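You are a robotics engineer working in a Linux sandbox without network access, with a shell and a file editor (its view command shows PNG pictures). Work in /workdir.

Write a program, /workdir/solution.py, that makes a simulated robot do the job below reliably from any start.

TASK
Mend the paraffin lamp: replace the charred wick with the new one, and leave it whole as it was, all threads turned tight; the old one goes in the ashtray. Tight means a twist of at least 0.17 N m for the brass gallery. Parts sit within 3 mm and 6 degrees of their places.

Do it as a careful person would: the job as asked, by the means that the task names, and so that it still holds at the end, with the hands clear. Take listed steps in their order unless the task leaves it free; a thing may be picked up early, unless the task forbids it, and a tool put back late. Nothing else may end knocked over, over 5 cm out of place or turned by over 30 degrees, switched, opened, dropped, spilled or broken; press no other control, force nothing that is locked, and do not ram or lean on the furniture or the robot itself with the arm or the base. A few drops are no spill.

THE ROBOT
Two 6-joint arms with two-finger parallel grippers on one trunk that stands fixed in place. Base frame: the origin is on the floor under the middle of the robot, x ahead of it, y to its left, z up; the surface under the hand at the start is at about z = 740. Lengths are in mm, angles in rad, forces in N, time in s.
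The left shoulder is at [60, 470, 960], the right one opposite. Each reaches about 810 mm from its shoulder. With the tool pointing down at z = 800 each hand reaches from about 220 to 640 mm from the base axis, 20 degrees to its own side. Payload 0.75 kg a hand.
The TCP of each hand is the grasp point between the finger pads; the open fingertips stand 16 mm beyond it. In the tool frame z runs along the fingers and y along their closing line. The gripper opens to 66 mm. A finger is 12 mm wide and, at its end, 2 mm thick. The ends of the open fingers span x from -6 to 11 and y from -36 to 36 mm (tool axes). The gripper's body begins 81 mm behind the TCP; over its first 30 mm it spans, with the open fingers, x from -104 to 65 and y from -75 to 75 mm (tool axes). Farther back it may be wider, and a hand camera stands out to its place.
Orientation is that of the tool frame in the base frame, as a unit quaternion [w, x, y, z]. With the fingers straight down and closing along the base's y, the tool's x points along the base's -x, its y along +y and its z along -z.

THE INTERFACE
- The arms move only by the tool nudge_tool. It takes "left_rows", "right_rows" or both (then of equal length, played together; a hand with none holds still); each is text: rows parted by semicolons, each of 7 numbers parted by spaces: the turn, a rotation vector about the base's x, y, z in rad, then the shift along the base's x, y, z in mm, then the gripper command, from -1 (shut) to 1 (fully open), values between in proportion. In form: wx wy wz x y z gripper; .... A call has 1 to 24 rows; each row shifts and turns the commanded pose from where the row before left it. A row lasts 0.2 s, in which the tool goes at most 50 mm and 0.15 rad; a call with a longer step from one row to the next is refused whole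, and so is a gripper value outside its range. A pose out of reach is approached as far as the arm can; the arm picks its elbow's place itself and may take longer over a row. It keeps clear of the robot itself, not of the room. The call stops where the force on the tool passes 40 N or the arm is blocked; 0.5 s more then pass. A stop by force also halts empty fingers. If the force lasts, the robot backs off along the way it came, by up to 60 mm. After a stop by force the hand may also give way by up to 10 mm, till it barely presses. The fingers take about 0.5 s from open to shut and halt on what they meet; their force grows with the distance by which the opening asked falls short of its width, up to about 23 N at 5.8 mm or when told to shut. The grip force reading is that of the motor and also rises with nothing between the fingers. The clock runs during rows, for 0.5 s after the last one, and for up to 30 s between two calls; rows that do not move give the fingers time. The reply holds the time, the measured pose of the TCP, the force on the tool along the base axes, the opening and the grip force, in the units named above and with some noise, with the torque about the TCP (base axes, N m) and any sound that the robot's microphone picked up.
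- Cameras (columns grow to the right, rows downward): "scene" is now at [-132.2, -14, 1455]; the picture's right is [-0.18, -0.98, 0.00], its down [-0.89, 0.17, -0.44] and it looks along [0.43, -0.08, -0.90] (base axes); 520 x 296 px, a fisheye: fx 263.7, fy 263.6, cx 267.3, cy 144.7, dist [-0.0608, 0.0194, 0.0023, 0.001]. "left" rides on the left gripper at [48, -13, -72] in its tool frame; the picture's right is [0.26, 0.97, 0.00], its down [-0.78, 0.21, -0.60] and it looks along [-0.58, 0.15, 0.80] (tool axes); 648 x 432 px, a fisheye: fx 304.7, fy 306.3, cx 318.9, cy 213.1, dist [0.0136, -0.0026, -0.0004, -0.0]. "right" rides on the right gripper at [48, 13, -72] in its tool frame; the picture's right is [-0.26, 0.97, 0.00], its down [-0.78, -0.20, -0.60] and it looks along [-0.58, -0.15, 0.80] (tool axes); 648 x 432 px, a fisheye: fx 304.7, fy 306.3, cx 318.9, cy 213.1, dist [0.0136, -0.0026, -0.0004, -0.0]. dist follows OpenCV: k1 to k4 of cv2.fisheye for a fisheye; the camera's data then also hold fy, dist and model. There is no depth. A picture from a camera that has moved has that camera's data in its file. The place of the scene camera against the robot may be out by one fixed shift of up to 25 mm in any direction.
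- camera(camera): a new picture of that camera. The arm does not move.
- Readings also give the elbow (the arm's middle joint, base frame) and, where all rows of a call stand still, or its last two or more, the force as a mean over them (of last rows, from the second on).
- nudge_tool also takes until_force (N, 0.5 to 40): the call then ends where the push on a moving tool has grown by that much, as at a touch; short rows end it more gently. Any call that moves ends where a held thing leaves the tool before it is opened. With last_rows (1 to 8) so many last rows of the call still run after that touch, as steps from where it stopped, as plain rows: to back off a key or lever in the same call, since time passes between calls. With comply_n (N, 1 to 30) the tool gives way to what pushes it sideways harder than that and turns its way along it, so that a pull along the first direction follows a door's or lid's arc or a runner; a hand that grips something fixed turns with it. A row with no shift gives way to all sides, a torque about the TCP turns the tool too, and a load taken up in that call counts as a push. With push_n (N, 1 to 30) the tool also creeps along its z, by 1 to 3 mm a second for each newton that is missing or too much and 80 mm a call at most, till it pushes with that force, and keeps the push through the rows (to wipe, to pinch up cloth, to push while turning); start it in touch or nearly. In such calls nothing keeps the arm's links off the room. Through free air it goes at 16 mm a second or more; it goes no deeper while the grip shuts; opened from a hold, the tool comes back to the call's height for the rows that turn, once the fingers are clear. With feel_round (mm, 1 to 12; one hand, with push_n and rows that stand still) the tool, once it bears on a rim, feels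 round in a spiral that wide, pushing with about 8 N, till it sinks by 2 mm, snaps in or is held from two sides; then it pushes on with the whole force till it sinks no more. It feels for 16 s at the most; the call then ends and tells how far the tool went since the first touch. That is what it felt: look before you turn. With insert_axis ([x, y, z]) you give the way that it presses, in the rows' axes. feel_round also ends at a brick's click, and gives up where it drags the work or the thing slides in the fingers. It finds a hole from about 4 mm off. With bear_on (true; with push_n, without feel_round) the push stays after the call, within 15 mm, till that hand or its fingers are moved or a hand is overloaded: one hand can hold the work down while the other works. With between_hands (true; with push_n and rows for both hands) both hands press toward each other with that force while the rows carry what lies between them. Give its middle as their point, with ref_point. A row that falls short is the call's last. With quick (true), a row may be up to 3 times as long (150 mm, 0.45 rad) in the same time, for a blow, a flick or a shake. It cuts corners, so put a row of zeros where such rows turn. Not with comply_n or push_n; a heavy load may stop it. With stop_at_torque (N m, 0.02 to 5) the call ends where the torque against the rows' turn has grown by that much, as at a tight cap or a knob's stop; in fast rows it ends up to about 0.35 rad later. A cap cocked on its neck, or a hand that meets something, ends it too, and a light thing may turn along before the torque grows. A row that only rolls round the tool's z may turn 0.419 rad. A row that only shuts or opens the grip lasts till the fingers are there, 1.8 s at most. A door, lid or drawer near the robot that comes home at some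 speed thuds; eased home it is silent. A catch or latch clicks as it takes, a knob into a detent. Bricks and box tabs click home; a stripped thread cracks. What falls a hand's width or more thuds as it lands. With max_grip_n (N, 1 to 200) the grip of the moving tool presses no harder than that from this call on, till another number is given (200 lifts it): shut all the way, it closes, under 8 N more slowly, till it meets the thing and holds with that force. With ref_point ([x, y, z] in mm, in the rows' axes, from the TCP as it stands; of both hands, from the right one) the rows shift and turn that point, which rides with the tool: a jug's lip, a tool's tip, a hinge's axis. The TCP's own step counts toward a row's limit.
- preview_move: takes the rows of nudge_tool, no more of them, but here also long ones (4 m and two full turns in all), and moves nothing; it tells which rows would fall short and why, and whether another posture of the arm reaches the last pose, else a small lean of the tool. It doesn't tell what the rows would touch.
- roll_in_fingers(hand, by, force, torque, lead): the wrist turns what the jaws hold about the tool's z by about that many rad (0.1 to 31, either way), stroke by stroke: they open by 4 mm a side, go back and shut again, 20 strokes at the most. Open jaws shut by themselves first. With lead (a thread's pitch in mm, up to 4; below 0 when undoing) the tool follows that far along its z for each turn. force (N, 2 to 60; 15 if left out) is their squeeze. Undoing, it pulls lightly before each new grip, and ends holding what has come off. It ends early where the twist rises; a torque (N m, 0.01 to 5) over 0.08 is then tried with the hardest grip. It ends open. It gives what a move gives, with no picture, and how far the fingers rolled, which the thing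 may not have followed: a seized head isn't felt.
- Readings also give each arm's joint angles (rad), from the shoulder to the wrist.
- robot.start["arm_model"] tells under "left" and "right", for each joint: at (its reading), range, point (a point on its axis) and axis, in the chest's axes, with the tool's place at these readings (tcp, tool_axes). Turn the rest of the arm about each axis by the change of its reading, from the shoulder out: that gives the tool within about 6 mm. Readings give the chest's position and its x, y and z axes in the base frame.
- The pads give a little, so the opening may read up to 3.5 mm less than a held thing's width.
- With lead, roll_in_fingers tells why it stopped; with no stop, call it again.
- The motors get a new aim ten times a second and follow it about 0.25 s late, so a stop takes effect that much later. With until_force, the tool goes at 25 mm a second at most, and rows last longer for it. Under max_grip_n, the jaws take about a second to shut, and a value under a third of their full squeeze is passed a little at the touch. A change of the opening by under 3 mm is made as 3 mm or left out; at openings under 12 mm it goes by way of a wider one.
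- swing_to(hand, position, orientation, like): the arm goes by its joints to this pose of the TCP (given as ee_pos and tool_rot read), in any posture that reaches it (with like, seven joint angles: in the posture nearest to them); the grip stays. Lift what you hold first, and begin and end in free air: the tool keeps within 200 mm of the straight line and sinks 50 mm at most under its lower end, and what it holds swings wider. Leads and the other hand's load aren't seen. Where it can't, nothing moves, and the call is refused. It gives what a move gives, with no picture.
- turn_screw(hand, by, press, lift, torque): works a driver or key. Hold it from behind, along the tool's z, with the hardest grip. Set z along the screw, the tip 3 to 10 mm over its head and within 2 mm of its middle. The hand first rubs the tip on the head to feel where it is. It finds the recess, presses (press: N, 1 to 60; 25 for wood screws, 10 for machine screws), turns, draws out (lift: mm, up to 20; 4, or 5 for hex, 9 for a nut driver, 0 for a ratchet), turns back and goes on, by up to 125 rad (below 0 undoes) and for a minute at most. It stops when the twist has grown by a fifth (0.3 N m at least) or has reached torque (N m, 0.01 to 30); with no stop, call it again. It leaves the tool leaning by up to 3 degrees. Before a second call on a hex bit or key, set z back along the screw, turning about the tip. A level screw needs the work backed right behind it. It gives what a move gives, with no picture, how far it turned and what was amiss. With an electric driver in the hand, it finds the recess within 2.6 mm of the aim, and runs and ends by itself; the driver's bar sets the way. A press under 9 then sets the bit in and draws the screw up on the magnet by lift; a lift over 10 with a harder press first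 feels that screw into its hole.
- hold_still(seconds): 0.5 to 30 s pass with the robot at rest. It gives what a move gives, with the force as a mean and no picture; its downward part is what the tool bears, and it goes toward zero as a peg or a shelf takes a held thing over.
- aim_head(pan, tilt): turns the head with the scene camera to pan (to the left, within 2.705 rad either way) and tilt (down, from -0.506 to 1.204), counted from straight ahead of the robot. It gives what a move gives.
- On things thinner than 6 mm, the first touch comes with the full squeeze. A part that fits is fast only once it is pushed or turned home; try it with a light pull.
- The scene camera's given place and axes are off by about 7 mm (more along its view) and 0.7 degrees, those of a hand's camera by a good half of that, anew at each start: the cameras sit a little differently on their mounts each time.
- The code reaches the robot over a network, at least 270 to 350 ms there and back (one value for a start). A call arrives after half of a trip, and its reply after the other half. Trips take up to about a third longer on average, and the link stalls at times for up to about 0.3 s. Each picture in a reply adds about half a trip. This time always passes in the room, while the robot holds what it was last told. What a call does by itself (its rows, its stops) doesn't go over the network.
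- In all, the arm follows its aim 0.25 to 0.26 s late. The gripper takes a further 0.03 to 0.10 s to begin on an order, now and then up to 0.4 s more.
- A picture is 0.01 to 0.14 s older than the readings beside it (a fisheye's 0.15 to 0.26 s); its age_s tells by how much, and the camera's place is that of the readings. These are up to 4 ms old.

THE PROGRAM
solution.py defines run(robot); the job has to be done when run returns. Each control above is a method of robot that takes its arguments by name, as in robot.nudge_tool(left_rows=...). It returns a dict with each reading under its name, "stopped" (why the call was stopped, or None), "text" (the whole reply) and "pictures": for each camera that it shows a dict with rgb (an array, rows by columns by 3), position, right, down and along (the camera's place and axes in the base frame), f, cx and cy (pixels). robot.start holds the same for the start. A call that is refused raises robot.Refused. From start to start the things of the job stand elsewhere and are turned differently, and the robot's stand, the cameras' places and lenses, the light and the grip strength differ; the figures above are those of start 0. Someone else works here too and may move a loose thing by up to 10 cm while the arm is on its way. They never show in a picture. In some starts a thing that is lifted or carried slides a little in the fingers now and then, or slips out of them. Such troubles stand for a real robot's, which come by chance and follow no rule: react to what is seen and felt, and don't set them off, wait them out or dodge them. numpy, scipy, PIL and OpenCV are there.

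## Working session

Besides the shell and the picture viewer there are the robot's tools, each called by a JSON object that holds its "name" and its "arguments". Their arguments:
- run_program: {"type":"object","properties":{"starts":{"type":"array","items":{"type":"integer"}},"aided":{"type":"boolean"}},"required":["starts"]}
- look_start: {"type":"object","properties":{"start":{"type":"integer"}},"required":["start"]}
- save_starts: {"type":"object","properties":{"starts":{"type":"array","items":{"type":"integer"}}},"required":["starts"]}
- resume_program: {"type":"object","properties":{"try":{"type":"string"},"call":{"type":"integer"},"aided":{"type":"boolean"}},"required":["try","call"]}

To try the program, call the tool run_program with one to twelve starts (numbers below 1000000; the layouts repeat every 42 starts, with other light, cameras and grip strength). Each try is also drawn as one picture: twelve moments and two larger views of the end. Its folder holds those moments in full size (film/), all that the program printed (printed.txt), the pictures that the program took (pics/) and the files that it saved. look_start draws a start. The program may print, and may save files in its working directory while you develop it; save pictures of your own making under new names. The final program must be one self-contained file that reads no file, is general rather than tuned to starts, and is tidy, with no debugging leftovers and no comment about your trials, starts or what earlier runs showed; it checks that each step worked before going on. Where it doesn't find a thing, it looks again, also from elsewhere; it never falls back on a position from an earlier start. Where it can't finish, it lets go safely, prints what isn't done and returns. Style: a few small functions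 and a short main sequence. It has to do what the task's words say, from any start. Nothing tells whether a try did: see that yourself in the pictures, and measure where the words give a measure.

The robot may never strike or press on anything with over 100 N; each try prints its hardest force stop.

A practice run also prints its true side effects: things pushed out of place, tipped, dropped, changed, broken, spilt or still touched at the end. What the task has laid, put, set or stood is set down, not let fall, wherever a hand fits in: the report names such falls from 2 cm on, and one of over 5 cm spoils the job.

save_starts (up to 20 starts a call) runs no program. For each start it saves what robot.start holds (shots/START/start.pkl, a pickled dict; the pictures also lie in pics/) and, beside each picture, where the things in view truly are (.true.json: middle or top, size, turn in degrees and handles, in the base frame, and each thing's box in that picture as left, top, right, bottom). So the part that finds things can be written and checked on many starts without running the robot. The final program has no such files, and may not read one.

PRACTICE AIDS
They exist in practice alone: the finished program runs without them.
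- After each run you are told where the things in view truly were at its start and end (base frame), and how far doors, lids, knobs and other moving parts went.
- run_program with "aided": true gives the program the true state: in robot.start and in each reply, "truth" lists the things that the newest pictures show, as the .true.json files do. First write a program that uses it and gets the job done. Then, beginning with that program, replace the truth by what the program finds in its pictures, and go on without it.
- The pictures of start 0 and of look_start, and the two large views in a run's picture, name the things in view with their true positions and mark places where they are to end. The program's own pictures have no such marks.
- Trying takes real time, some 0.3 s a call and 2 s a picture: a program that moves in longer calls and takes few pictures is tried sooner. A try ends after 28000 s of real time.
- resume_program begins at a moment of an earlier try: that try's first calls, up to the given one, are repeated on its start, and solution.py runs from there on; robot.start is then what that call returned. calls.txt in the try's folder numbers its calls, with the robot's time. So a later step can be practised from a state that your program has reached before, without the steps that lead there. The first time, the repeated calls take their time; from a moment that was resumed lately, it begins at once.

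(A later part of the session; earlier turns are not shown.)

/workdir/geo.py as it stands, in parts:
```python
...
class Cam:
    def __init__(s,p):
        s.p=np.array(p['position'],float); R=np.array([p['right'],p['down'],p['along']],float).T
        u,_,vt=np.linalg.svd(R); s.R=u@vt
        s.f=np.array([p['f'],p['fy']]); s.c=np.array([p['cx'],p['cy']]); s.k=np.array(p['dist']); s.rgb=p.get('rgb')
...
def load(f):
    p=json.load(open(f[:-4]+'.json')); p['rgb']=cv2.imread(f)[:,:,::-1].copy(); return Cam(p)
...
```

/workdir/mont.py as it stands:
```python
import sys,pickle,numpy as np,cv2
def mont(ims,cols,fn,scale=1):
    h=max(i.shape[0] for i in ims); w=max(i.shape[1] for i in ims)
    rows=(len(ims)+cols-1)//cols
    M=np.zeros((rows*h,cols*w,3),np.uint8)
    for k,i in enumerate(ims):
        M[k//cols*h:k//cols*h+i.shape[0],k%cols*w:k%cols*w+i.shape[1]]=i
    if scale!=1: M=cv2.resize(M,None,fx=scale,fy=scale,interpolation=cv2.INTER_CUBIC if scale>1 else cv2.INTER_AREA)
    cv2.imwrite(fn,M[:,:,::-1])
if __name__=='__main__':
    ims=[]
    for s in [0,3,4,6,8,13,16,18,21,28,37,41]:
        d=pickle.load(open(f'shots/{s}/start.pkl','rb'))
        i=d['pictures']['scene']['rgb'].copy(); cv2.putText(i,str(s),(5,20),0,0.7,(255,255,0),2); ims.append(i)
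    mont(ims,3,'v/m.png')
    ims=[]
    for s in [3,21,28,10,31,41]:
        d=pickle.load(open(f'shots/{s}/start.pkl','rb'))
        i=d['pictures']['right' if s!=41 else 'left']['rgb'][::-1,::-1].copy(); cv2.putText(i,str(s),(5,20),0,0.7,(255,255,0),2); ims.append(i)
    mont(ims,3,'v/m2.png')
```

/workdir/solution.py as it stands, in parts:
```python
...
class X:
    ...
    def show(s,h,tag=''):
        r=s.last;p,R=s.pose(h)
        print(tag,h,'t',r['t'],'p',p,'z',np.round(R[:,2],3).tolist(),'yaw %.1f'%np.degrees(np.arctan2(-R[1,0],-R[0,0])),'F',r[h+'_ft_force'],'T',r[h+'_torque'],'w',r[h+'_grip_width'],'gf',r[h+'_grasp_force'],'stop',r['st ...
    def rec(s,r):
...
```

```bash
cd /workdir; mkdir -p src; cat > src/a_geo.py <<'E'
"""Mend a paraffin lamp: take it apart, exchange the wick and build it up again.

All parts are round, so each is found by fitting the outline of its profile to the edges in a
hand camera's picture.  The fixed font and the fingers serve to calibrate arms and cameras.
Lengths are in mm; poses are 4 x 4 matrices; a part's origin is the middle of its underside.
"""
import cv2
import numpy as np
from numpy.linalg import inv, norm
from scipy.optimize import least_squares
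from scipy.spatial import ConvexHull
from scipy.spatial.transform import Rotation


class Trouble(Exception):
    """A step that could not be done."""


# ---------------------------------------------------------------- poses

def pose(position=(0, 0, 0), turn=(0, 0, 0)):
    result = np.eye(4)
    result[:3, :3] = cv2.Rodrigues(np.array(turn, float))[0]
    result[:3, 3] = position
    return result


def frame(position, axes):
    """The pose with these three (nearly square) axes."""
    u, _, vt = np.linalg.svd(np.transpose(axes))
    result = pose(position)
    result[:3, :3] = u @ vt
    return result


def moved(start, step):
    """start, shifted by step[:3] and turned in place by step[3:], in base axes."""
    result = pose(turn=step[3:]) @ start
    result[:3, 3] = start[:3, 3] + step[:3]
    return result


def step_between(start, end):
    turn = Rotation.from_matrix(end[:3, :3] @ start[:3, :3].T).as_rotvec()
    return np.r_[end[:3, 3] - start[:3, 3], turn]


def raised(start, height):
    return pose((0, 0, height)) @ start


def carry(by, points):
    return points @ by[:3, :3].T + by[:3, 3]


def tilt_of(place):
    return np.degrees(np.arccos(np.clip(place[2, 2], -1, 1)))


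def spread(across, up, tilt):
    """Covariance of a pose step, from its deviations in mm and degrees."""
    return np.diag(np.r_[across, across, up, np.radians([tilt] * 3)] ** 2)


def grid(reach, pitch, heights=(0,)):
    line = np.arange(-(reach // pitch), reach // pitch + 1) * pitch
    points = np.stack(np.meshgrid(line, line, heights), -1).reshape(-1, 3).astype(float)
    return points[norm(points[:, :2], axis=1) <= reach]


# ---------------------------------------------------------------- shapes

class Round:
    """A body of revolution.  Its profile lists (radius, height, edge shows there) up the
    outside and down the inside."""

    def __init__(self, *profile, clear=False):
        self.profile, self.clear = np.array(profile, float), clear
        self.radius, self.height = self.profile[:, :2].max(0)
        filled = np.zeros((int(self.height * 4) + 17, int(self.radius * 4) + 9), np.uint8)
        cv2.fillPoly(filled, [np.round((self.profile[:, :2] + (0, 2)) * 4).astype(np.int32)], 1)
        self.filled = cv2.erode(filled, np.ones((4, 4)), borderType=cv2.BORDER_REPLICATE) > 0

    def hides(self, points, eye):
        """Which of the points the body hides from the eye."""
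        if self.clear:
            return np.zeros(len(points), bool)
        length = norm(eye - points, axis=1, keepdims=True)
        way = (eye - points) / length
        size = np.hypot(self.radius, self.height / 2)
        nearest = (((0, 0, self.height / 2) - points) * way).sum(1, keepdims=True)
        along = np.clip(nearest + np.arange(-size, size, 0.7), 1.0, length)
        x, y, z = np.moveaxis(points[:, None] + way[:, None] * along[..., None], -1, 0)
        row = np.clip(z * 4 + 8.5, 0, self.filled.shape[0] - 1).astype(int)
        column = np.clip(np.hypot(x, y) * 4 + 0.5, 0, self.filled.shape[1] - 1).astype(int)
        return self.filled[row, column].any(1)

    def outline(self, eye, pitch):
        """Points and directions of the rims and contours that the eye sees."""
        corners = self.profile[:, :2]
        sides = np.roll(corners, -1, 0) - corners
        lengths = norm(sides, axis=1)
        sides = sides / lengths[:, None]
        away, bearing = np.hypot(eye[0], eye[1]) + 1e-6, np.arctan2(eye[1], eye[0])
        rows = []
        for i, (r, z, shows) in enumerate(self.profile):
            angles = np.linspace(0, 2 * np.pi, int(2 * np.pi * r / pitch), endpoint=False)
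            before, after = (dz * (away * np.cos(angles) - r) > dr * (eye[2] - z)
                             for dr, dz in (sides[i - 1], sides[i]))
            seen = (before != after) | (shows > 0) & (before | after | self.clear)
            rows += [(r, z, a, 0, 0, 1) for a in angles[seen]]
            dr, dz = sides[i]
            if abs(dz) > 1e-3 and r + abs(dr) > 0 and abs(r + dr * (eye[2] - z) / dz) < away:
                angle = np.arccos((r + dr * (eye[2] - z) / dz) / away)
                count = int(lengths[i] / pitch + 0.6)
                rows += [(r + dr * s, z + dz * s, a, dr, dz, 0) for a in (-angle, angle)
                         for s in (np.arange(count) + 0.5) * lengths[i] / max(count, 1)]
        r, z, angle, dr, dz, rim = np.reshape(rows, (-1, 6)).T
        c, s = np.cos(angle + bearing), np.sin(angle + bearing)
        points, ways = np.c_[r * c, r * s, z], np.c_[dr * c - rim * s, dr * s + rim * c, dz]
        seen = ~self.hides(points, eye)
        return points[seen], ways[seen]


class Fingers:
    """The two fingers at some opening, in the tool frame."""
    EDGES = np.array([[(-26.2, 6.9, -52), (-1.4, 0, 15.5)], [(-1.4, 0, 15.5), (8.5, 0.1, 15.5)],
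                      [(8.2, 2, 15.5), (17.9, 23.3, -33)]])
    BLADE = ConvexHull(np.r_[EDGES.reshape(-1, 3), [(22, 6, -42), (-26, 30, -52), (22, 28, -42)]])
    ROOT = ConvexHull([(x, y, z) for y in (6, 33) for x, z in
                       ((-27, -52), (19, -36), (29, -49), (29, -58), (22, -90), (-22, -90))])

    def __init__(self, opening):
        self.gap = np.array([0, opening / 2, 0])

    def hides(self, points, eye):
        hidden = np.zeros(len(points), bool)
        for mirror in ((1, 1, 1), (1, -1, 1)):
            for planes in (self.BLADE.equations, self.ROOT.equations):
                a, b = ((p * mirror - self.gap) @ planes[:, :3].T + planes[:, 3] - 1.2
                        for p in (points, eye))
                cross = a / np.where(a == b, 1e-9, a - b)
                enter = np.where(b < a, cross, 0).max(1).clip(0)
                hidden |= enter < np.where(b >= a, cross, 1).min(1).clip(None, 1)
        return hidden

    def outline(self, eye, pitch):
        points, ways = [], []
        for mirror in ((1, 1, 1), (1, -1, 1)):
            for (a, b), count in zip((self.EDGES + self.gap) * mirror, (24, 5, 24)):
                points += [a + (b - a) * s for s in np.linspace(0.1, 0.9, count)]
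                ways += [(b - a) / norm(b - a)] * count
        return np.array(points), np.array(ways)


E
cat > src/b_see.py <<'E'
# ---------------------------------------------------------------- seeing

class View:
    """A fisheye picture, the camera's pose, and the (shape, pose) pairs that block its sight."""

    def __init__(self, picture, camera=None, screens=()):
        axes = [picture[k] for k in ("right", "down", "along")]
        self.camera = frame(picture["position"], axes) if camera is None else camera
        self.screens = list(screens)
        self.focal = np.array([picture["f"], picture["fy"]])
        self.centre = np.array([picture["cx"], picture["cy"]])
        self.lens = np.r_[np.array(picture["dist"])[::-1], 1]
        self.rgb = np.asarray(picture["rgb"], np.float32)
        red, green, blue = np.moveaxis(16 * np.sqrt(self.rgb + 4), -1, 0)
        tones = [(red + green + blue) / 3, red - green, (red + green - 2 * blue) / 1.7]
        self.tones = cv2.GaussianBlur(np.dstack(tones), (0, 0), 0.8)
        self.size = np.array(self.rgb.shape[1::-1])

    def project(self, points):
        x, y, z = np.moveaxis(carry(inv(self.camera), points), -1, 0)
        off = np.hypot(x, y) + 1e-9
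        angle = np.arctan2(off, z)
        scale = angle * np.polyval(self.lens, angle ** 2) / off
        return np.stack([x * scale, y * scale], -1) * self.focal + self.centre

    def shows(self, points):
        """Which points lie in the picture and behind no screen."""
        pixels = self.project(points)
        seen = ((pixels > 4) & (pixels < self.size - 5)).all(1)
        seen &= norm(pixels - self.centre, axis=1) < 1.08 * self.focal[0]
        for shape, place in self.screens:
            seen &= ~shape.hides(carry(inv(place), points), (inv(place) @ self.camera)[:3, 3])
        return seen

    def outline(self, shape, place, pixel_pitch):
        """The shape's outline in the base frame: its points, and each a little farther on."""
        eye = (inv(place) @ self.camera)[:3, 3]
        distance = norm(eye - (0, 0, getattr(shape, "height", 0) / 2))
        points, ways = shape.outline(eye, pixel_pitch * distance / self.focal[0])
        return carry(place, points), carry(place, points + 0.1 * ways)

    def normals(self, points, onward):
        pixels = self.project(points)
        way = self.project(onward) - pixels
        return pixels, way[..., ::-1] * (1, -1) / (norm(way, axis=-1, keepdims=True) + 1e-12)

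    def edges(self, pixels, normals, window):
        """Offset along the normal and strength of the likeliest edge at each pixel."""
        offsets = np.arange(-2 * window - 1.5, 2 * window + 1.6, 0.5)
        lines = pixels[:, None] + normals[:, None] * offsets[:, None]
        aside = (normals[:, ::-1] * (1, -1))[:, None]
        tones = sum(cv2.remap(self.tones, (lines + k * aside).astype(np.float32), None,
                              cv2.INTER_LINEAR, borderMode=cv2.BORDER_REPLICATE)
                    for k in (-1.2, 0, 1.2)) / 3
        slope = norm(tones[:, 2:] - tones[:, :-2], axis=2)
        low, middle, high = slope[:, :-2], slope[:, 1:-1], slope[:, 2:]
        merit = ((middle >= low) & (middle > high)) * np.sqrt(middle)
        merit *= np.exp(-0.5 * (offsets[2:-2] / window) ** 2)
        best = np.arange(len(pixels)), merit.argmax(1)
        shift = 0.25 * (low - high)[best] / np.minimum((low - 2 * middle + high)[best], -1e-6)
        found = merit[best] > 0
        return offsets[2:-2][best[1]] + found * shift, found * middle[best]

    def edge_maps(self, blur):
        """How much of an edge there is near each pixel, for eight directions."""
        gx, gy = (cv2.Sobel(self.tones, cv2.CV_32F, *d, scale=1 / 8) for d in ((1, 0), (0, 1)))
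        slopes = np.array([norm(gx * np.cos(a) + gy * np.sin(a), axis=2)
                           for a in np.arange(8) * np.pi / 8], np.float32)
        slopes = np.maximum(slopes - np.roll(slopes, 4, 0), 0)
        maps = slopes / (slopes + 5)
        return np.array([cv2.GaussianBlur(m, (0, 0), blur)
                         - 0.7 * cv2.GaussianBlur(m, (0, 0), 3 * blur + 3) for m in maps])


class Fit:
    """A shape's pose fitted to the edges in one or more views, from a guess with a covariance.
    support is the share of its visible outline that lies on edges."""

    def __init__(self, views, shape, guess, doubt, start=None, window=4.0):
        self.place, prior = guess if start is None else start, inv(doubt)
        for width in np.r_[np.geomspace(window, 1.0, 8), 1.0, 1.0]:
            rows = [self.measure(view, shape, width) for view in views]
            slopes, offsets, strengths = (np.concatenate(column) for column in zip(*rows))
            weights = np.clip(strengths / 8, 0, 1) ** 2 / (1 + (2 * offsets / width) ** 2) ** 2
            weights /= width ** 2
            self.information = slopes.T @ (slopes * weights[:, None])
            pull = slopes.T @ (weights * offsets) - prior @ step_between(guess, self.place)
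            self.place = moved(self.place, np.linalg.solve(self.information + prior, pull))
        self.count = len(offsets)
        hits = np.clip((strengths - 2) / 4, 0, 1) * np.exp(-(offsets / 0.9) ** 2)
        self.support = hits.sum() / max(self.count, 40)

    def measure(self, view, shape, width):
        points, onward = view.outline(shape, self.place, 3.0)
        seen = view.shows(points)
        if not seen.any():
            return np.zeros((0, 6)), np.zeros(0), np.zeros(0)
        points = points[seen]
        pixels, normals = view.normals(points, onward[seen])
        slope = np.stack([((view.project(points + 0.01 * axis) - pixels) * normals).sum(1) / 0.01
                          for axis in np.eye(3)], 1)
        slopes = np.c_[slope, np.cross(points - self.place[:3, 3], slope)]
        return (slopes, *view.edges(pixels, normals, width))


def search(views, shape, guess, shifts, doubt, blur=1.5, tries=4):
    """The best fit from among the likeliest of these shifts of the guess."""
    scores = np.zeros(len(shifts))
    cells = np.unique(np.round(shifts[:, :2] / 40), axis=0, return_inverse=True)[1].ravel()
    for view in views:
        maps = view.edge_maps(blur)
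        for cell in range(cells.max() + 1):
            near = shifts[cells == cell]
            points, onward = view.outline(shape, pose(near.mean(0)) @ guess, 4.0)
            seen = view.shows(points)
            offsets = (near - near.mean(0))[:, None]
            pixels, normals = view.normals(points[seen] + offsets, onward[seen] + offsets)
            column, row = np.moveaxis(np.clip(pixels + 0.5, 0, view.size - 1).astype(int), -1, 0)
            turn = np.round(np.arctan2(normals[..., 1], normals[..., 0]) * 8 / np.pi).astype(int)
            scores[cells == cell] += (maps[turn % 8, row, column].sum(1)
                                      / max(seen.sum(), 0.7 * len(seen), 1))
    fits = []
    apart = 2.5 * blur * norm(guess[:3, 3] - views[0].camera[:3, 3]) / views[0].focal[0]
    for _ in range(tries):
        best = shifts[scores.argmax()]
        start = pose(best) @ guess
        fits.append(Fit(views, shape, start, doubt, window=2 * blur))
        scores[norm(shifts - best, axis=1) < apart] = -np.inf
    return max(fits, key=lambda fit: fit.support)


E
cat > src/c_parts.py <<'E'
BOWL = [(0, 0, 0), (60, 0, 0), (60, 6, 0), (25, 14, 0), (35, 18, 0), (42, 22.3, 0), (48.7, 26.7, 0),
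        (51.4, 30.6, 0), (54.4, 36.6, 0), (54.3, 45.5, 0), (51.6, 52, 0), (47.8, 58.6, 0),
        (43.5, 61.8, 0), (34.8, 65.4, 0), (25.4, 67.6, 1)]
SHADE_OUT = [(60, 0, 0), (59.3, 2.5, 1), (57.4, 7.2, 1), (50.7, 21.8, 0), (40.3, 31, 0), (23.6, 43.7, 1),
             (23.6, 60.7, 1), (18.4, 60.7, 1)]
LAMP = Round(*BOWL, (25.7, 112.4, 0), (0.1, 112.4, 0), (0.1, 135.5, 0),
             *[(r, z + 135.5, e) for r, z, e in SHADE_OUT], (18.4, 150, 0), (0, 150, 0))
SHADE = Round(*SHADE_OUT, (18.4, 44, 0), (38, 28, 0), (48, 20, 0), (57, 0, 0))
E
cat > t10.py <<'E'
exec(open('src/a_geo.py').read()+open('src/b_see.py').read()+open('src/c_parts.py').read())
import pickle,time,os
from mont import mont
np.set_printoptions(precision=2,suppress=True,linewidth=200)
MOUNT={'left':frame((48.2,-13,-72.4),[(.2555,.9668,0),(-.7757,.2055,-.597),(-.577,.152,.802)]),'right':frame((48.2,13,-72.4),[(-.2555,.9668,0),(-.7757,-.2055,-.597),(-.577,-.152,.802)])}
for h in ('left','right'):
  out=[];t0=time.time()
  for s in range(0,42):
    d=pickle.load(open(f'shots/{s}/start.pkl','rb')); v=View(d['pictures'][h],MOUNT[h])
    f=search([v],Fingers(66),pose(),grid(12,1.,np.arange(-12,13,1.5)),spread(4,4,.5),2,3)
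    M=inv(f.place)@MOUNT[h]; out.append(np.r_[step_between(MOUNT[h],M)*[1,1,1,57.3,57.3,57.3],f.support])
  out=np.array(out); print(h,(time.time()-t0)/42,out.mean(0),out.std(0),np.abs(out).max(0)); print(np.sort(out[:,6]))
E
python3 t10.py
```

```text
left 0.30238270191919236 [-0.17 -0.01  0.08 -0.15 -0.05 -0.1   0.91] [3.45 3.12 4.1  0.21 0.22 0.22 0.03] [7.21 6.87 9.01 0.58 0.57 0.6  0.97]
[0.83 0.85 0.86 0.87 0.87 0.87 0.88 0.88 0.88 0.89 0.89 0.89 0.89 0.89 0.89 0.9  0.9  0.9  0.9  0.9  0.9  0.91 0.91 0.91 0.91 0.91 0.92 0.92 0.92 0.92 0.92 0.93 0.93 0.93 0.94 0.94 0.94 0.94 0.95
 0.95 0.96 0.97]
right 0.3202514818736485 [ 0.15 -0.44 -0.76  0.04 -0.08  0.13  0.93] [3.27 2.34 4.2  0.21 0.18 0.21 0.03] [ 7.39  7.4  11.17  0.45  0.53  0.6   0.98]
[0.83 0.89 0.9  0.9  0.91 0.91 0.91 0.91 0.91 0.91 0.92 0.92 0.92 0.92 0.92 0.92 0.93 0.93 0.94 0.94 0.94 0.94 0.94 0.95 0.95 0.95 0.95 0.95 0.95 0.95 0.95 0.96 0.96 0.96 0.96 0.96 0.96 0.96 0.96
 0.97 0.97 0.98]
```

```bash
cd /workdir; cat > src/d_hand.py <<'E'
# ---------------------------------------------------------------- the hands

BOARD = 749.0                               # top of the lamp board
JOINTS = [0, 1, 3, 4, 5, 6]                 # the readings that belong to real joints
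SLACK = np.array([5.2, 10, 8.3, 2.5, 2, 5.8]) / 1000    # how far each joint trails its command
TIP = np.array([3.0, 0, 15.5])              # between the fingertips, in the tool frame
MOUNTS = {side: frame((48.2, -13 * s, -72.4), [(0.2555 * s, 0.9668, 0), (-0.7757, 0.2055 * s, -0.597),
                                              (-0.577, 0.152 * s, 0.802)])
          for side, s in (("left", 1), ("right", -1))}


class Hand:
    """An arm with its gripper and camera.  It calibrates itself from what it sees of the lamp."""

    def __init__(self, robot, side):
        self.robot, self.side = robot, side
        model, chest = robot.start["arm_model"][side], robot.start["chest position"]
        self.zero = np.array(model["at"])[JOINTS]
        self.points = np.array(model["point"])[JOINTS] + chest
        self.axes = np.array(model["axis"])[JOINTS]
        self.axes /= norm(self.axes, axis=1, keepdims=True)
        self.end = frame(np.add(model["tcp"], chest), model["tool_axes"])
        self.offsets, self.mount, self.lamp = np.zeros(6), MOUNTS[side], None
        self.sightings, self.finger_fit = [], None
        self.grip, self.load, self.hold = 1.0, None, None
        self.read(robot.start)

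    def read(self, reply):
        self.reply = reply
        self.joints = np.array(reply[self.side + "_joint angles"])[JOINTS]
        self.opening = reply[self.side + "_grip_width"]
        return reply

    def chain(self, joints):
        """The tool's pose at these angles, and its derivative by them."""
        link, lines = np.eye(4), []
        for point, axis, angle in zip(self.points, self.axes, joints - self.zero):
            lines.append((carry(link, point), link[:3, :3] @ axis))
            link = link @ pose(point, axis * angle) @ pose(-point)
        tool = link @ self.end
        points, axes = np.swapaxes(lines, 0, 1)
        return tool, np.c_[np.cross(axes, tool[:3, 3] - points), axes].T

    @property
    def tool(self):
        return self.chain(self.joints + self.offsets)[0]

    def solve(self, target, joints):
        """The readings, near the given ones, at which the tool is truly at the target."""
        for _ in range(30):
            tool, slope = self.chain(joints + self.offsets)
            step = np.linalg.solve(slope, step_between(tool, target))
            joints = joints + step / max(1, np.abs(step).max() / 0.3)
            if np.abs(step).max() < 1e-5:
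                return joints
        raise Trouble(f"the {self.side} hand can't reach {target[:3, 3].round()}")

    def reaches(self, target):
        return norm(carry(target, np.array([0, 0, -200])) - self.points[1]) < 596

    def bearing(self, point):
        return np.arctan2(*(np.array(point[:2]) - self.points[1, :2])[::-1])

    def aim(self, tip, lean=0.0, bearing=None):
        """The tool pose with the fingertips at tip, pointing down and lean degrees outward."""
        bearing = self.bearing(tip) if bearing is None else bearing
        return (pose(tip, (0, 0, bearing)) @ pose(turn=(0, np.pi - np.radians(lean), 0))
                @ pose(-TIP))

    def play(self, steps, **options):
        rows = [" ".join(f"{v:.5f}" for v in (*step[3:], *step[:3], self.grip)) for step in steps]
        for first in range(0, len(rows), 24):
            options[self.side + "_rows"] = ";".join(rows[first:first + 24])
            if self.read(self.robot.nudge_tool(**options))["stopped"]:
                break

    def steer(self, commands, **options):
        """Lead the commanded pose through these joint angles, from the present ones."""
        poses = [self.chain(joints)[0] for joints in (self.joints, *commands)]
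        self.play([step_between(a, b) for a, b in zip(poses, poses[1:])], **options)

    def glide(self, target, speed, **options):
        """One straight move; each joint's slack is taken up for it and let go after it."""
        start, path = self.tool, [self.joints]
        step = step_between(start, target)
        count = int(max(norm(step[:3]) / (0.2 * speed), norm(step[3:]) / 0.08)) + 1
        for s in np.arange(1, count + 1) / count:
            path.append(self.solve(moved(start, step * s * s * (3 - 2 * s)), path[-1]))
        path = np.array(path)
        driven = np.ptp(path, axis=0) > (0.001, 0.001, 0.001, 0.002, 0.002, 0.003)
        leads = np.sign(np.diff(path, axis=0)) * SLACK
        commands = self.joints + driven * (path[1:] + leads - self.joints)
        self.steer([*commands, commands[-1], commands[-1], commands[-1] - driven * leads[-1]],
                   **options)

    def miss(self, target):
        """How far the fingers, or what they carry, are from where the target puts them."""
        point = TIP if self.load is None else self.hold[:3, 3]
        return norm(carry(self.tool, point) - carry(target, point))

    def move(self, target, speed=120, within=3.0):
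        self.glide(target, speed)
        for _ in range(5):
            if self.miss(target) > within:
                self.glide(target, min(speed, 25))

    def set_grip(self, opening):
        self.grip = float(np.clip(opening / 33 - 1, -1, 1))
        self.play([np.zeros(6)] * 4)

    def look(self):
        picture = self.robot.camera(camera=self.side)["pictures"][self.side]
        return self.view(picture, self.joints)

    def view(self, picture, joints):
        tool = self.chain(joints + self.offsets)[0]
        view = View(picture, tool @ self.mount, [(Fingers(self.opening), tool)])
        view.picture, view.joints = picture, joints
        return view

    def note_lamp(self, view, fit):
        """Add a sighting of the lamp and work out joint offsets, camera mount and lamp anew."""
        lever = fit.place[:3, 3] - view.camera[:3, 3]
        play = np.r_[np.c_[np.eye(3), np.cross(np.eye(3), lever).T], np.eye(6)[3:5]]
        doubt = inv(fit.information[:5, :5] + 1e-6 * np.eye(5)) + play @ spread(0.7, 0.7, 0.15) @ play.T
        self.sightings.append((view.joints, inv(view.camera) @ fit.place,
                               np.linalg.cholesky(inv(doubt)).T))
        start = np.r_[self.offsets, step_between(MOUNTS[self.side], self.mount), self.lamp[:3, 3]]
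        best = least_squares(self.misfit, start, x_scale="jac", loss="soft_l1", f_scale=2).x
        self.offsets, self.lamp = best[:6], pose(best[12:])
        self.mount = moved(MOUNTS[self.side], best[6:12])

    def misfit(self, values):
        offsets, shift, lamp = values[:6], values[6:12], values[12:]
        mount, first = moved(MOUNTS[self.side], shift), self.sightings[0][0]
        fingers, weight = self.finger_fit
        drift = self.chain(first + offsets)[0] - self.chain(first)[0]
        errors = [offsets / np.radians([3, 1.5, 1.5, 4, 4, 2]), drift[:3, 3] / 6,
                  shift[3:] / np.radians(0.3), [(lamp[2] - BOARD) / 2],
                  weight @ step_between(pose(), mount @ fingers)]
        for joints, seen, weight in self.sightings:
            place = self.chain(joints + offsets)[0] @ mount @ seen
            errors.append(weight @ np.r_[place[:3, 3] - lamp, -place[1, 2], place[0, 2]])
        return np.concatenate(errors)

    def find_fingers(self, pictures):
        """Find where the camera sits, from the outline of the open fingers."""
        views = [View(picture, MOUNTS[self.side]) for picture in pictures]
        fit = search(views, Fingers(self.opening), pose(), grid(13, 1, np.arange(-13, 14, 1.5)),
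                     spread(4, 4, 0.3), blur=2)
        if fit.support < 0.5:
            raise Trouble(f"the {self.side} camera doesn't show its fingers")
        doubt = inv(fit.information / len(views) + 1e-3 * np.eye(6)) + spread(0.2, 0.3, 0.1)
        self.finger_fit = inv(MOUNTS[self.side]) @ fit.place, np.linalg.cholesky(inv(doubt)).T
        self.mount = inv(self.finger_fit[0])


def rest(hand):
    """Take the hand up and out of the way."""
    side = np.sign(hand.points[1, 1])
    hand.move(raised(hand.tool, max(0, 1000 - hand.tool[2, 3])), within=15)
    hand.move(hand.aim((340, 430 * side, 1020)), within=15)


def overview(robot, pan=0.1, tilt=0.87):
    robot.aim_head(pan=pan, tilt=tilt)
    return View(robot.camera(camera="scene")["pictures"]["scene"])


def find_lamp(robot):
    for pan, tilt in ((0.1, 0.87), (0.4, 0.8), (-0.2, 0.8)):
        view = overview(robot, pan, tilt)
        fit = search([view], LAMP, pose((450, 100, BOARD)), grid(300, 4), spread(20, 10, 1), tries=8)
        if fit.support > 0.45:
            return pose((*fit.place[:2, 3], BOARD))
    raise Trouble("the lamp isn't to be seen")


def calibrate(hand, lamp):
    """Look at the lamp from several sides."""
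    shots, hand.lamp = [], lamp
    for turn, back, height, lean in ((0.6, 130, 240, 0), (0, 130, 240, 0), (-0.7, 130, 235, 5),
                                     (0, 180, 170, 15)):
        bearing = hand.bearing(lamp[:3, 3]) + turn * np.sign(hand.points[1, 1])
        targets = (hand.aim(lamp[:3, 3] + (-far * np.cos(bearing), -far * np.sin(bearing), height),
                            lean, bearing) for far in range(back, 500, 20))
        hand.move(next(t for t in targets if hand.reaches(raised(t, 20))), within=10)
        view = hand.look()
        shots.append((view.picture, view.joints))
    hand.find_fingers([picture for picture, _ in shots])
    for shot in shots:
        view = hand.view(*shot)
        fit = search([view], LAMP, hand.lamp, grid(70, 4, np.arange(-20, 21, 10)),
                     spread(20, 20, 4), blur=3, tries=6)
        if fit.support > 0.5:
            hand.note_lamp(view, fit)
    if len(hand.sightings) < 3:
        raise Trouble(f"the {hand.side} hand doesn't see the lamp well enough")


E
cat > dev.py <<'E'

# ======== development harness ========
import pickle as _pk, time as _time, traceback as _tb, sys as _sys
np.set_printoptions(precision=2,suppress=True,linewidth=200)
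_LOG=[]; _N=[0]; _SHOTS=[]
class _Rec:
    def __init__(s,r): s._r=r; s.start=r.start; s.Refused=r.Refused; s.n=0; s.truth={}; _LOG.append(('start',{},r.start))
    def __getattr__(s,name):
        def f(**k):
            r=getattr(s._r,name)(**k); s.n+=1; _N[0]=s.n; _LOG.append((name,k,r))
            t=r.get('truth')
            if t:
                for x in (t['things'] if isinstance(t,dict) else t): s.truth[x['name']]=x
            extra=[l for l in r['text'].split('\n') if not l.startswith(('left_','right_','chest','head','t:','taken','left joints allow','right joints allow'))]
            if r.get('stopped') or extra: print('   [%d] %s stopped=%s %s'%(s.n,name,r.get('stopped'),extra))
            return r
        return f
def _name(shape):
    for k,v in globals().items():
        if v is shape or getattr(v,'shape',None) is shape: return k
    return type(shape).__name__
def _overlay(view,shape,place,tag,s=2):
    im=cv2.resize(view.rgb.astype(np.uint8),None,fx=s,fy=s,interpolation=cv2.INTER_CUBIC)
    P,_=view.outline(shape,place,3.5); v=view.shows(P); U=view.project(P)
    for u,k in zip(U,v): cv2.circle(im,tuple(np.clip(np.round((u+.5)*s-.5),-999,9999).astype(int)),1,(0,255,255) if k else (255,0,255),-1)
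    if len(U):
        a=np.clip(U.min(0)-25,0,view.size-30).astype(int)*s; b=np.clip(U.max(0)+25,30,view.size).astype(int)*s; im=im[a[1]:b[1],a[0]:b[0]]
    if view.size[0]>600: im=im[::-1,::-1]
    k=400/max(im.shape[:2]); im=cv2.resize(im,None,fx=k,fy=k,interpolation=cv2.INTER_AREA if k<1 else cv2.INTER_CUBIC)
    cv2.putText(im,tag,(2,12),0,.45,(0,0,0),3); cv2.putText(im,tag,(2,12),0,.45,(255,255,255),1); _SHOTS.append((tag,im))
_search=search
def search(views,shape,guess,*a,**k):
    t=_time.process_time(); f=_search(views,shape,guess,*a,**k); n=_name(shape)
    print('   [%d] fit %s at %s d=%s tilt %.1f sup %.2f n %d (%.1fs)'%(_N[0],n,f.place[:3,3],f.place[:3,3]-guess[:3,3],tilt_of(f.place),f.support,f.count,_time.process_time()-t))
    _overlay(views[-1],shape,f.place,'%d %s %.2f'%(_N[0],n,f.support)); return f
def _state(h,tag=''):
    T=h.tool; r=h.reply
    print('[%d] %s %s tip %s z %s w %.1f gf %.1f F %s T %s'%(_N[0],tag,h.side,carry(T,TIP),T[:3,2],h.opening,r[h.side+'_grasp_force'],r[h.side+'_ft_force'],r[h.side+'_torque']))
def _cal(h): print('cal',h.side,'off',np.degrees(h.offsets),'mount',step_between(MOUNTS[h.side],h.mount)*[1,1,1,57.3,57.3,57.3],'lamp',h.lamp[:3,3],'n',len(h.sightings))
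_run=run
def run(robot):
    try: _run(_Rec(robot))
    except Exception: _tb.print_exc(file=_sys.stdout); print('CRASH')
    finally:
        for name,k,r in _LOG:
            for p in r.get('pictures',{}).values():
                if 'rgb' in p and not getattr(robot,'replay',0): p['png']=cv2.imencode('.png',p.pop('rgb'))[1]
        if not getattr(robot,'replay',0): _pk.dump(_LOG,open('log.pkl','wb'))
        _pk.dump([(t,cv2.imencode('.jpg',im[:,:,::-1])[1]) for t,im in _SHOTS],open('shots.pkl','wb'))
E
cat > fits.py <<'E'
import sys,pickle,cv2,numpy as np
from mont import mont
S=pickle.load(open(sys.argv[1]+'/shots.pkl','rb')); sel=sys.argv[2] if len(sys.argv)>2 else ''
if ':' in sel: a,b=map(int,sel.split(':')); S=[s for s in S if a<=int(s[0].split()[0])<=b]
elif sel: S=[s for s in S if any(x in s[0] for x in sel.split(','))]
mont([cv2.imdecode(b,1)[:,:,::-1] for t,b in S][:20],min(5,len(S)),'v/a.png',float(sys.argv[3]) if len(sys.argv)>3 else .8); print(len(S))
E
cat > e4.py <<'E'
def run(robot):
    L,R=Hand(robot,'left'),Hand(robot,'right')
    rest(L); R.read(L.reply); rest(R)
    lamp=find_lamp(robot)
    calibrate(R,lamp); _cal(R); rest(R)
    calibrate(L,lamp); _cal(L)
    c=L.lamp[:3,3]
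    L.move(L.aim(c+(-0,0,235),15,L.bearing(c))@pose((60,0,-10))); _state(L)
    rng=np.random.default_rng(0)
    for i in range(8):
        T=L.aim(c+(0,0,235)+rng.normal(0,[3,3,5]),15 if i%2 else 10); e=[]
        for k in range(4):
            L.glide(T,40 if k==0 else 25); e.append(step_between(T,L.tool)[:3])
        print(i,*e)
        if i<3:
            v=L.look(); f=search([v],SHADE,raised(L.lamp,135.5),grid(6,1.5),spread(3,3,.3))
    T=L.aim(c+(0,0,183),15); L.move(raised(T,40),within=.8); L.move(T,30,within=.8); _state(L,'down')
    v=L.look(); f=search([v],SHADE,raised(L.lamp,135.5),grid(6,1.5),spread(3,3,.3))
    L.set_grip(0); _state(L,'shut')
    v=L.look(); f=search([v],SHADE,raised(L.lamp,135.5),grid(6,1.5),spread(3,3,3))
    L.hold=inv(L.tool)@f.place; print(L.hold[:3,3],L.hold[:3,2])
    L.move(raised(T,85),40); _state(L,'up')
    v=L.look(); f=search([v],SHADE,L.tool@L.hold,grid(6,1.5),spread(3,3,3)); L.hold=inv(L.tool)@f.place; print(L.hold[:3,3],L.hold[:3,2])
    P=L.aim(c+(20,310,183-135.5),15)
    L.move(raised(P,220)); L.move(raised(P,15)); _state(L,'over')
    v=L.look(); f=search([v],SHADE,L.tool@L.hold,grid(6,1.5),spread(3,3,3)); L.hold=inv(L.tool)@f.place; print(L.hold[:3,3],L.hold[:3,2])
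    L.glide(raised(P,-5),15); _state(L,'set')
    v=L.look(); f=search([v],SHADE,L.tool@L.hold,grid(6,1.5),spread(3,3,3))
    L.set_grip(66); _state(L,'open'); L.move(raised(P,60),40)
    v=L.look(); f=search([v],SHADE,f.place,grid(6,1.5),spread(3,3,3))
    L.move(raised(P,200))
    out=[]
    for turn,back,height,lean in((-.7,130,180,10),(-.7,130,120,30),(0,130,120,30),(0,130,180,10),(0,60,230,0),(0,0,235,10)):
        b=L.bearing(c)+turn; L.move(L.aim(c+(-back*np.cos(b),-back*np.sin(b),height),lean,b)); v=L.look(); out.append((v.picture.copy(),v.camera,L.tool,L.opening))
    _pk.dump((L.lamp,out),open('views.pkl','wb'))
E
cat > mk.sh <<'E'
#!/bin/bash
# mk.sh main.py : development build
cat src/a_geo.py src/b_see.py src/c_parts.py src/d_hand.py "$@" dev.py > solution.py
E
chmod +x mk.sh; ./mk.sh e4.py; python3 -c "import solution"
```

```text
(no output)
```

{"name": "run_program", "arguments": {"starts": [0], "aided": true}}

```text
start 0: the program ran to its end; ended at 213 s after 102 calls; force stops 0; side effects: none; picture: runs/008_start0/film.png
truly, at the start (base frame, mm): wick middle [300.0, 82.0, 769.0], turned 95.0 degrees; glass chimney middle [420.0, 130.0, 903.0], turned -90.0 degrees; opal shade middle [420.0, 130.0, 915.0], turned -90.0 degrees; brass gallery middle [420.0, 130.0, 843.0], turned -90.0 degrees; dish top [330.0, -130.0, 753.0], turned -90.0 degrees; ashtray middle [330.0, -130.0, 758.0], turned -90.0 degrees; lamp font middle [420.0, 130.0, 795.0], turned -90.0 degrees; lamp board middle [400.0, 130.0, 756.0], turned -90.0 degrees
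truly, at the end (base frame, mm): wick middle [300.0, 82.0, 769.0], turned 95.0 degrees; burner cone middle [420.0, 130.0, 854.0], turned -90.0 degrees; glass chimney middle [420.0, 131.0, 903.0], turned -90.0 degrees; opal shade middle [442.0, 438.0, 779.0], turned -51.0 degrees; brass gallery middle [420.0, 130.0, 843.0], turned -90.0 degrees; charred wick middle [420.0, 130.0, 840.0], turned -90.0 degrees; dish top [330.0, -130.0, 753.0], turned -90.0 degrees; lamp font middle [420.0, 130.0, 795.0], turned -90.0 degrees; lamp board middle [400.0, 130.0, 756.0], turned -90.0 degrees; lamp leaflet middle [702.0, 14.0, 873.0], turned -95.0 degrees; ashtray middle [330.0, -130.0, 758.0], turned -90.0 degrees
6.27 130.06 748.7 ] n 3
[27]  left tip [372.18 173.42 976.8 ] z [ 0.19 -0.17 -0.97] w 66.1 gf 0.0 F [-1.0, 0.5, -1.2] T [0.07, -0.03, 0.0]
0 [ 1.98 -0.88  0.68] [-1.09  0.51 -2.84] [-0.72  0.98  0.15] [ 0.61 -0.29  1.84]
   [32] fit SHADE at [414.94 130.58 883.84] d=[-1.33  0.51 -0.36] tilt 0.1 sup 0.67 n 568 (0.5s)
1 [ 0.99 -2.12 -2.79] [0.41 1.17 0.09] [-0.63 -1.58  0.4 ] [0.98 1.9  1.08]
   [37] fit SHADE at [415.2  129.79 884.14] d=[-1.06 -0.28 -0.06] tilt 0.0 sup 0.68 n 518 (0.5s)
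2 [-0.49  0.28  2.33] [-0.32 -0.41 -1.  ] [ 0.43 -0.05 -1.83] [-0.14 -1.36  0.55]
   [42] fit SHADE at [415.13 129.68 884.23] d=[-1.13 -0.38  0.03] tilt 0.1 sup 0.67 n 578 (0.5s)
3 [-1.45 -0.48 -1.19] [-0.17 -0.71  1.53] [-1.34  0.42 -0.91] [ 0.21 -0.05  1.48]
4 [-0.52 -0.83  1.08] [0.13 0.68 0.98] [-1.39  0.02 -1.18] [ 1.15 -1.66  1.4 ]
5 [ 1.56  1.13 -3.29] [ 0.7   1.11 -0.02] [-1.07 -1.62  3.3 ] [-0.51  0.99 -1.67]
6 [ 0.04 -0.98  1.27] [-0.67  0.53 -1.06] [ 1.45 -2.02  3.65] [-3.14  1.78 -4.44]
7 [ 2.67 -1.27 -1.72] [-0.26  0.73  0.83] [-0.81  0.15  0.83] [-1.    0.58  1.07]
[70] down left tip [417.04 130.85 930.59] z [ 0.19 -0.17 -0.97] w 66.1 gf 0.1 F [5.2, -3.9, -0.7] T [0.09, 0.1, -0.1]
   [71] fit SHADE at [414.52 129.6  883.69] d=[-1.75 -0.46 -0.51] tilt 0.0 sup 0.67 n 750 (0.6s)
[72] shut left tip [417.04 130.85 930.59] z [ 0.19 -0.17 -0.97] w 46.2 gf 23.6 F [2.2, -2.5, -0.8] T [0.02, -0.11, -0.06]
   [73] fit SHADE at [416.08 131.24 883.76] d=[-0.19  1.17 -0.44] tilt 0.4 sup 0.62 n 713 (0.6s)
[15.98 -0.57 60.51] [-0.26  0.01 -0.97]
[74] up left tip [ 418.14  128.55 1016.24] z [ 0.19 -0.18 -0.97] w 46.2 gf 23.1 F [5.6, -5.5, 0.4] T [0.11, 0.09, -0.02]
   [75] fit SHADE at [417.12 128.79 969.42] d=[-0.03  0.02  0.01] tilt 0.5 sup 0.65 n 713 (0.6s)
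[16.01 -0.58 60.49] [-0.26  0.01 -0.97]
[79] over left tip [437.7  438.69 812.3 ] z [ 0.26 -0.03 -0.97] w 46.2 gf 22.9 F [-0.3, -0.3, -1.7] T [0.05, 0.12, 0.06]
   [80] fit SHADE at [437.03 438.07 765.4 ] d=[ 0.15  0.1  -0.07] tilt 0.8 sup 0.68 n 712 (0.6s)
[15.89 -0.47 60.6 ] [-0.26  0.01 -0.97]
[81] set left tip [436.7  439.21 795.32] z [ 0.27 -0.02 -0.96] w 46.2 gf 23.1 F [-4.7, 1.9, 8.7] T [-0.25, 0.46, -0.11]
   [82] fit SHADE at [435.83 439.61 748.82] d=[-0.42  0.65  0.4 ] tilt 0.5 sup 0.69 n 713 (0.6s)
[83] open left tip [437.83 438.22 794.29] z [ 0.27 -0.02 -0.96] w 66.1 gf 0.1 F [-3.0, -1.1, 2.6] T [0.01, 0.05, 0.04]
   [86] fit SHADE at [436.35 439.6  749.4 ] d=[ 0.53 -0.02  0.59] tilt 0.4 sup 0.70 n 515 (0.4s)
```

```bash
cd /workdir; head -16 runs/008_start0/printed.txt; python3 fits.py runs/008_start0 0:37 .8
```

```text
   [6] fit LAMP at [442.72 140.28 739.1 ] d=[-7.28 40.28 -9.9 ] tilt 0.2 sup 0.72 n 187 (1.5s)
   [14] fit Fingers at [-6.32 -3.95  2.28] d=[-6.32 -3.95  2.28] tilt 0.2 sup 0.85 n 424 (1.8s)
   [14] fit LAMP at [427.98 137.03 756.12] d=[-14.73  -3.25   7.12] tilt 1.9 sup 0.67 n 480 (1.1s)
   [14] fit LAMP at [418.74 130.26 748.45] d=[-1.25  2.17 -0.26] tilt 0.1 sup 0.71 n 519 (1.2s)
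   [14] fit LAMP at [418.82 133.3  746.61] d=[ 0.2   1.85 -1.81] tilt 0.3 sup 0.63 n 451 (1.0s)
   [14] fit LAMP at [417.54 135.23 750.09] d=[-0.45  1.91  2.33] tilt 0.3 sup 0.62 n 522 (1.4s)
cal right off [-0.55  0.49 -0.84  1.48  1.74 -0.99] mount [ 6.2   4.13 -2.42  0.05  0.1   0.13] lamp [416.94 132.84 748.09] n 4
   [25] fit Fingers at [ 1.02 -2.49 -5.89] d=[ 1.02 -2.49 -5.89] tilt 0.4 sup 0.93 n 424 (1.3s)
   [25] fit LAMP at [439.55 121.41 752.35] d=[ -3.17 -18.87   3.35] tilt 2.8 sup 0.44 n 495 (2.0s)
   [25] fit LAMP at [436.35 127.59 751.17] d=[ -6.37 -12.69   2.17] tilt 4.2 sup 0.61 n 507 (1.9s)
   [25] fit LAMP at [416.07 132.74 745.71] d=[-0.54  3.56 -2.79] tilt 0.9 sup 0.80 n 553 (1.5s)
   [25] fit LAMP at [418.81 127.94 749.58] d=[ 0.55 -0.71  1.16] tilt 0.3 sup 0.82 n 553 (1.8s)
cal left off [-1.86  0.11 -0.27  3.9   2.64  0.67] mount [-1.03  2.14  5.89 -0.28  0.01 -0.02] lamp [416.27 130.06 748.7 ] n 3
[27]  left tip [372.18 173.42 976.8 ] z [ 0.19 -0.17 -0.97] w 66.1 gf 0.0 F [-1.0, 0.5, -1.2] T [0.07, -0.03, 0.0]
0 [ 1.98 -0.88  0.68] [-1.09  0.51 -2.84] [-0.72  0.98  0.15] [ 0.61 -0.29  1.84]
   [32] fit SHADE at [414.94 130.58 883.84] d=[-1.33  0.51 -0.36] tilt 0.1 sup 0.67 n 568 (0.5s)
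13
```

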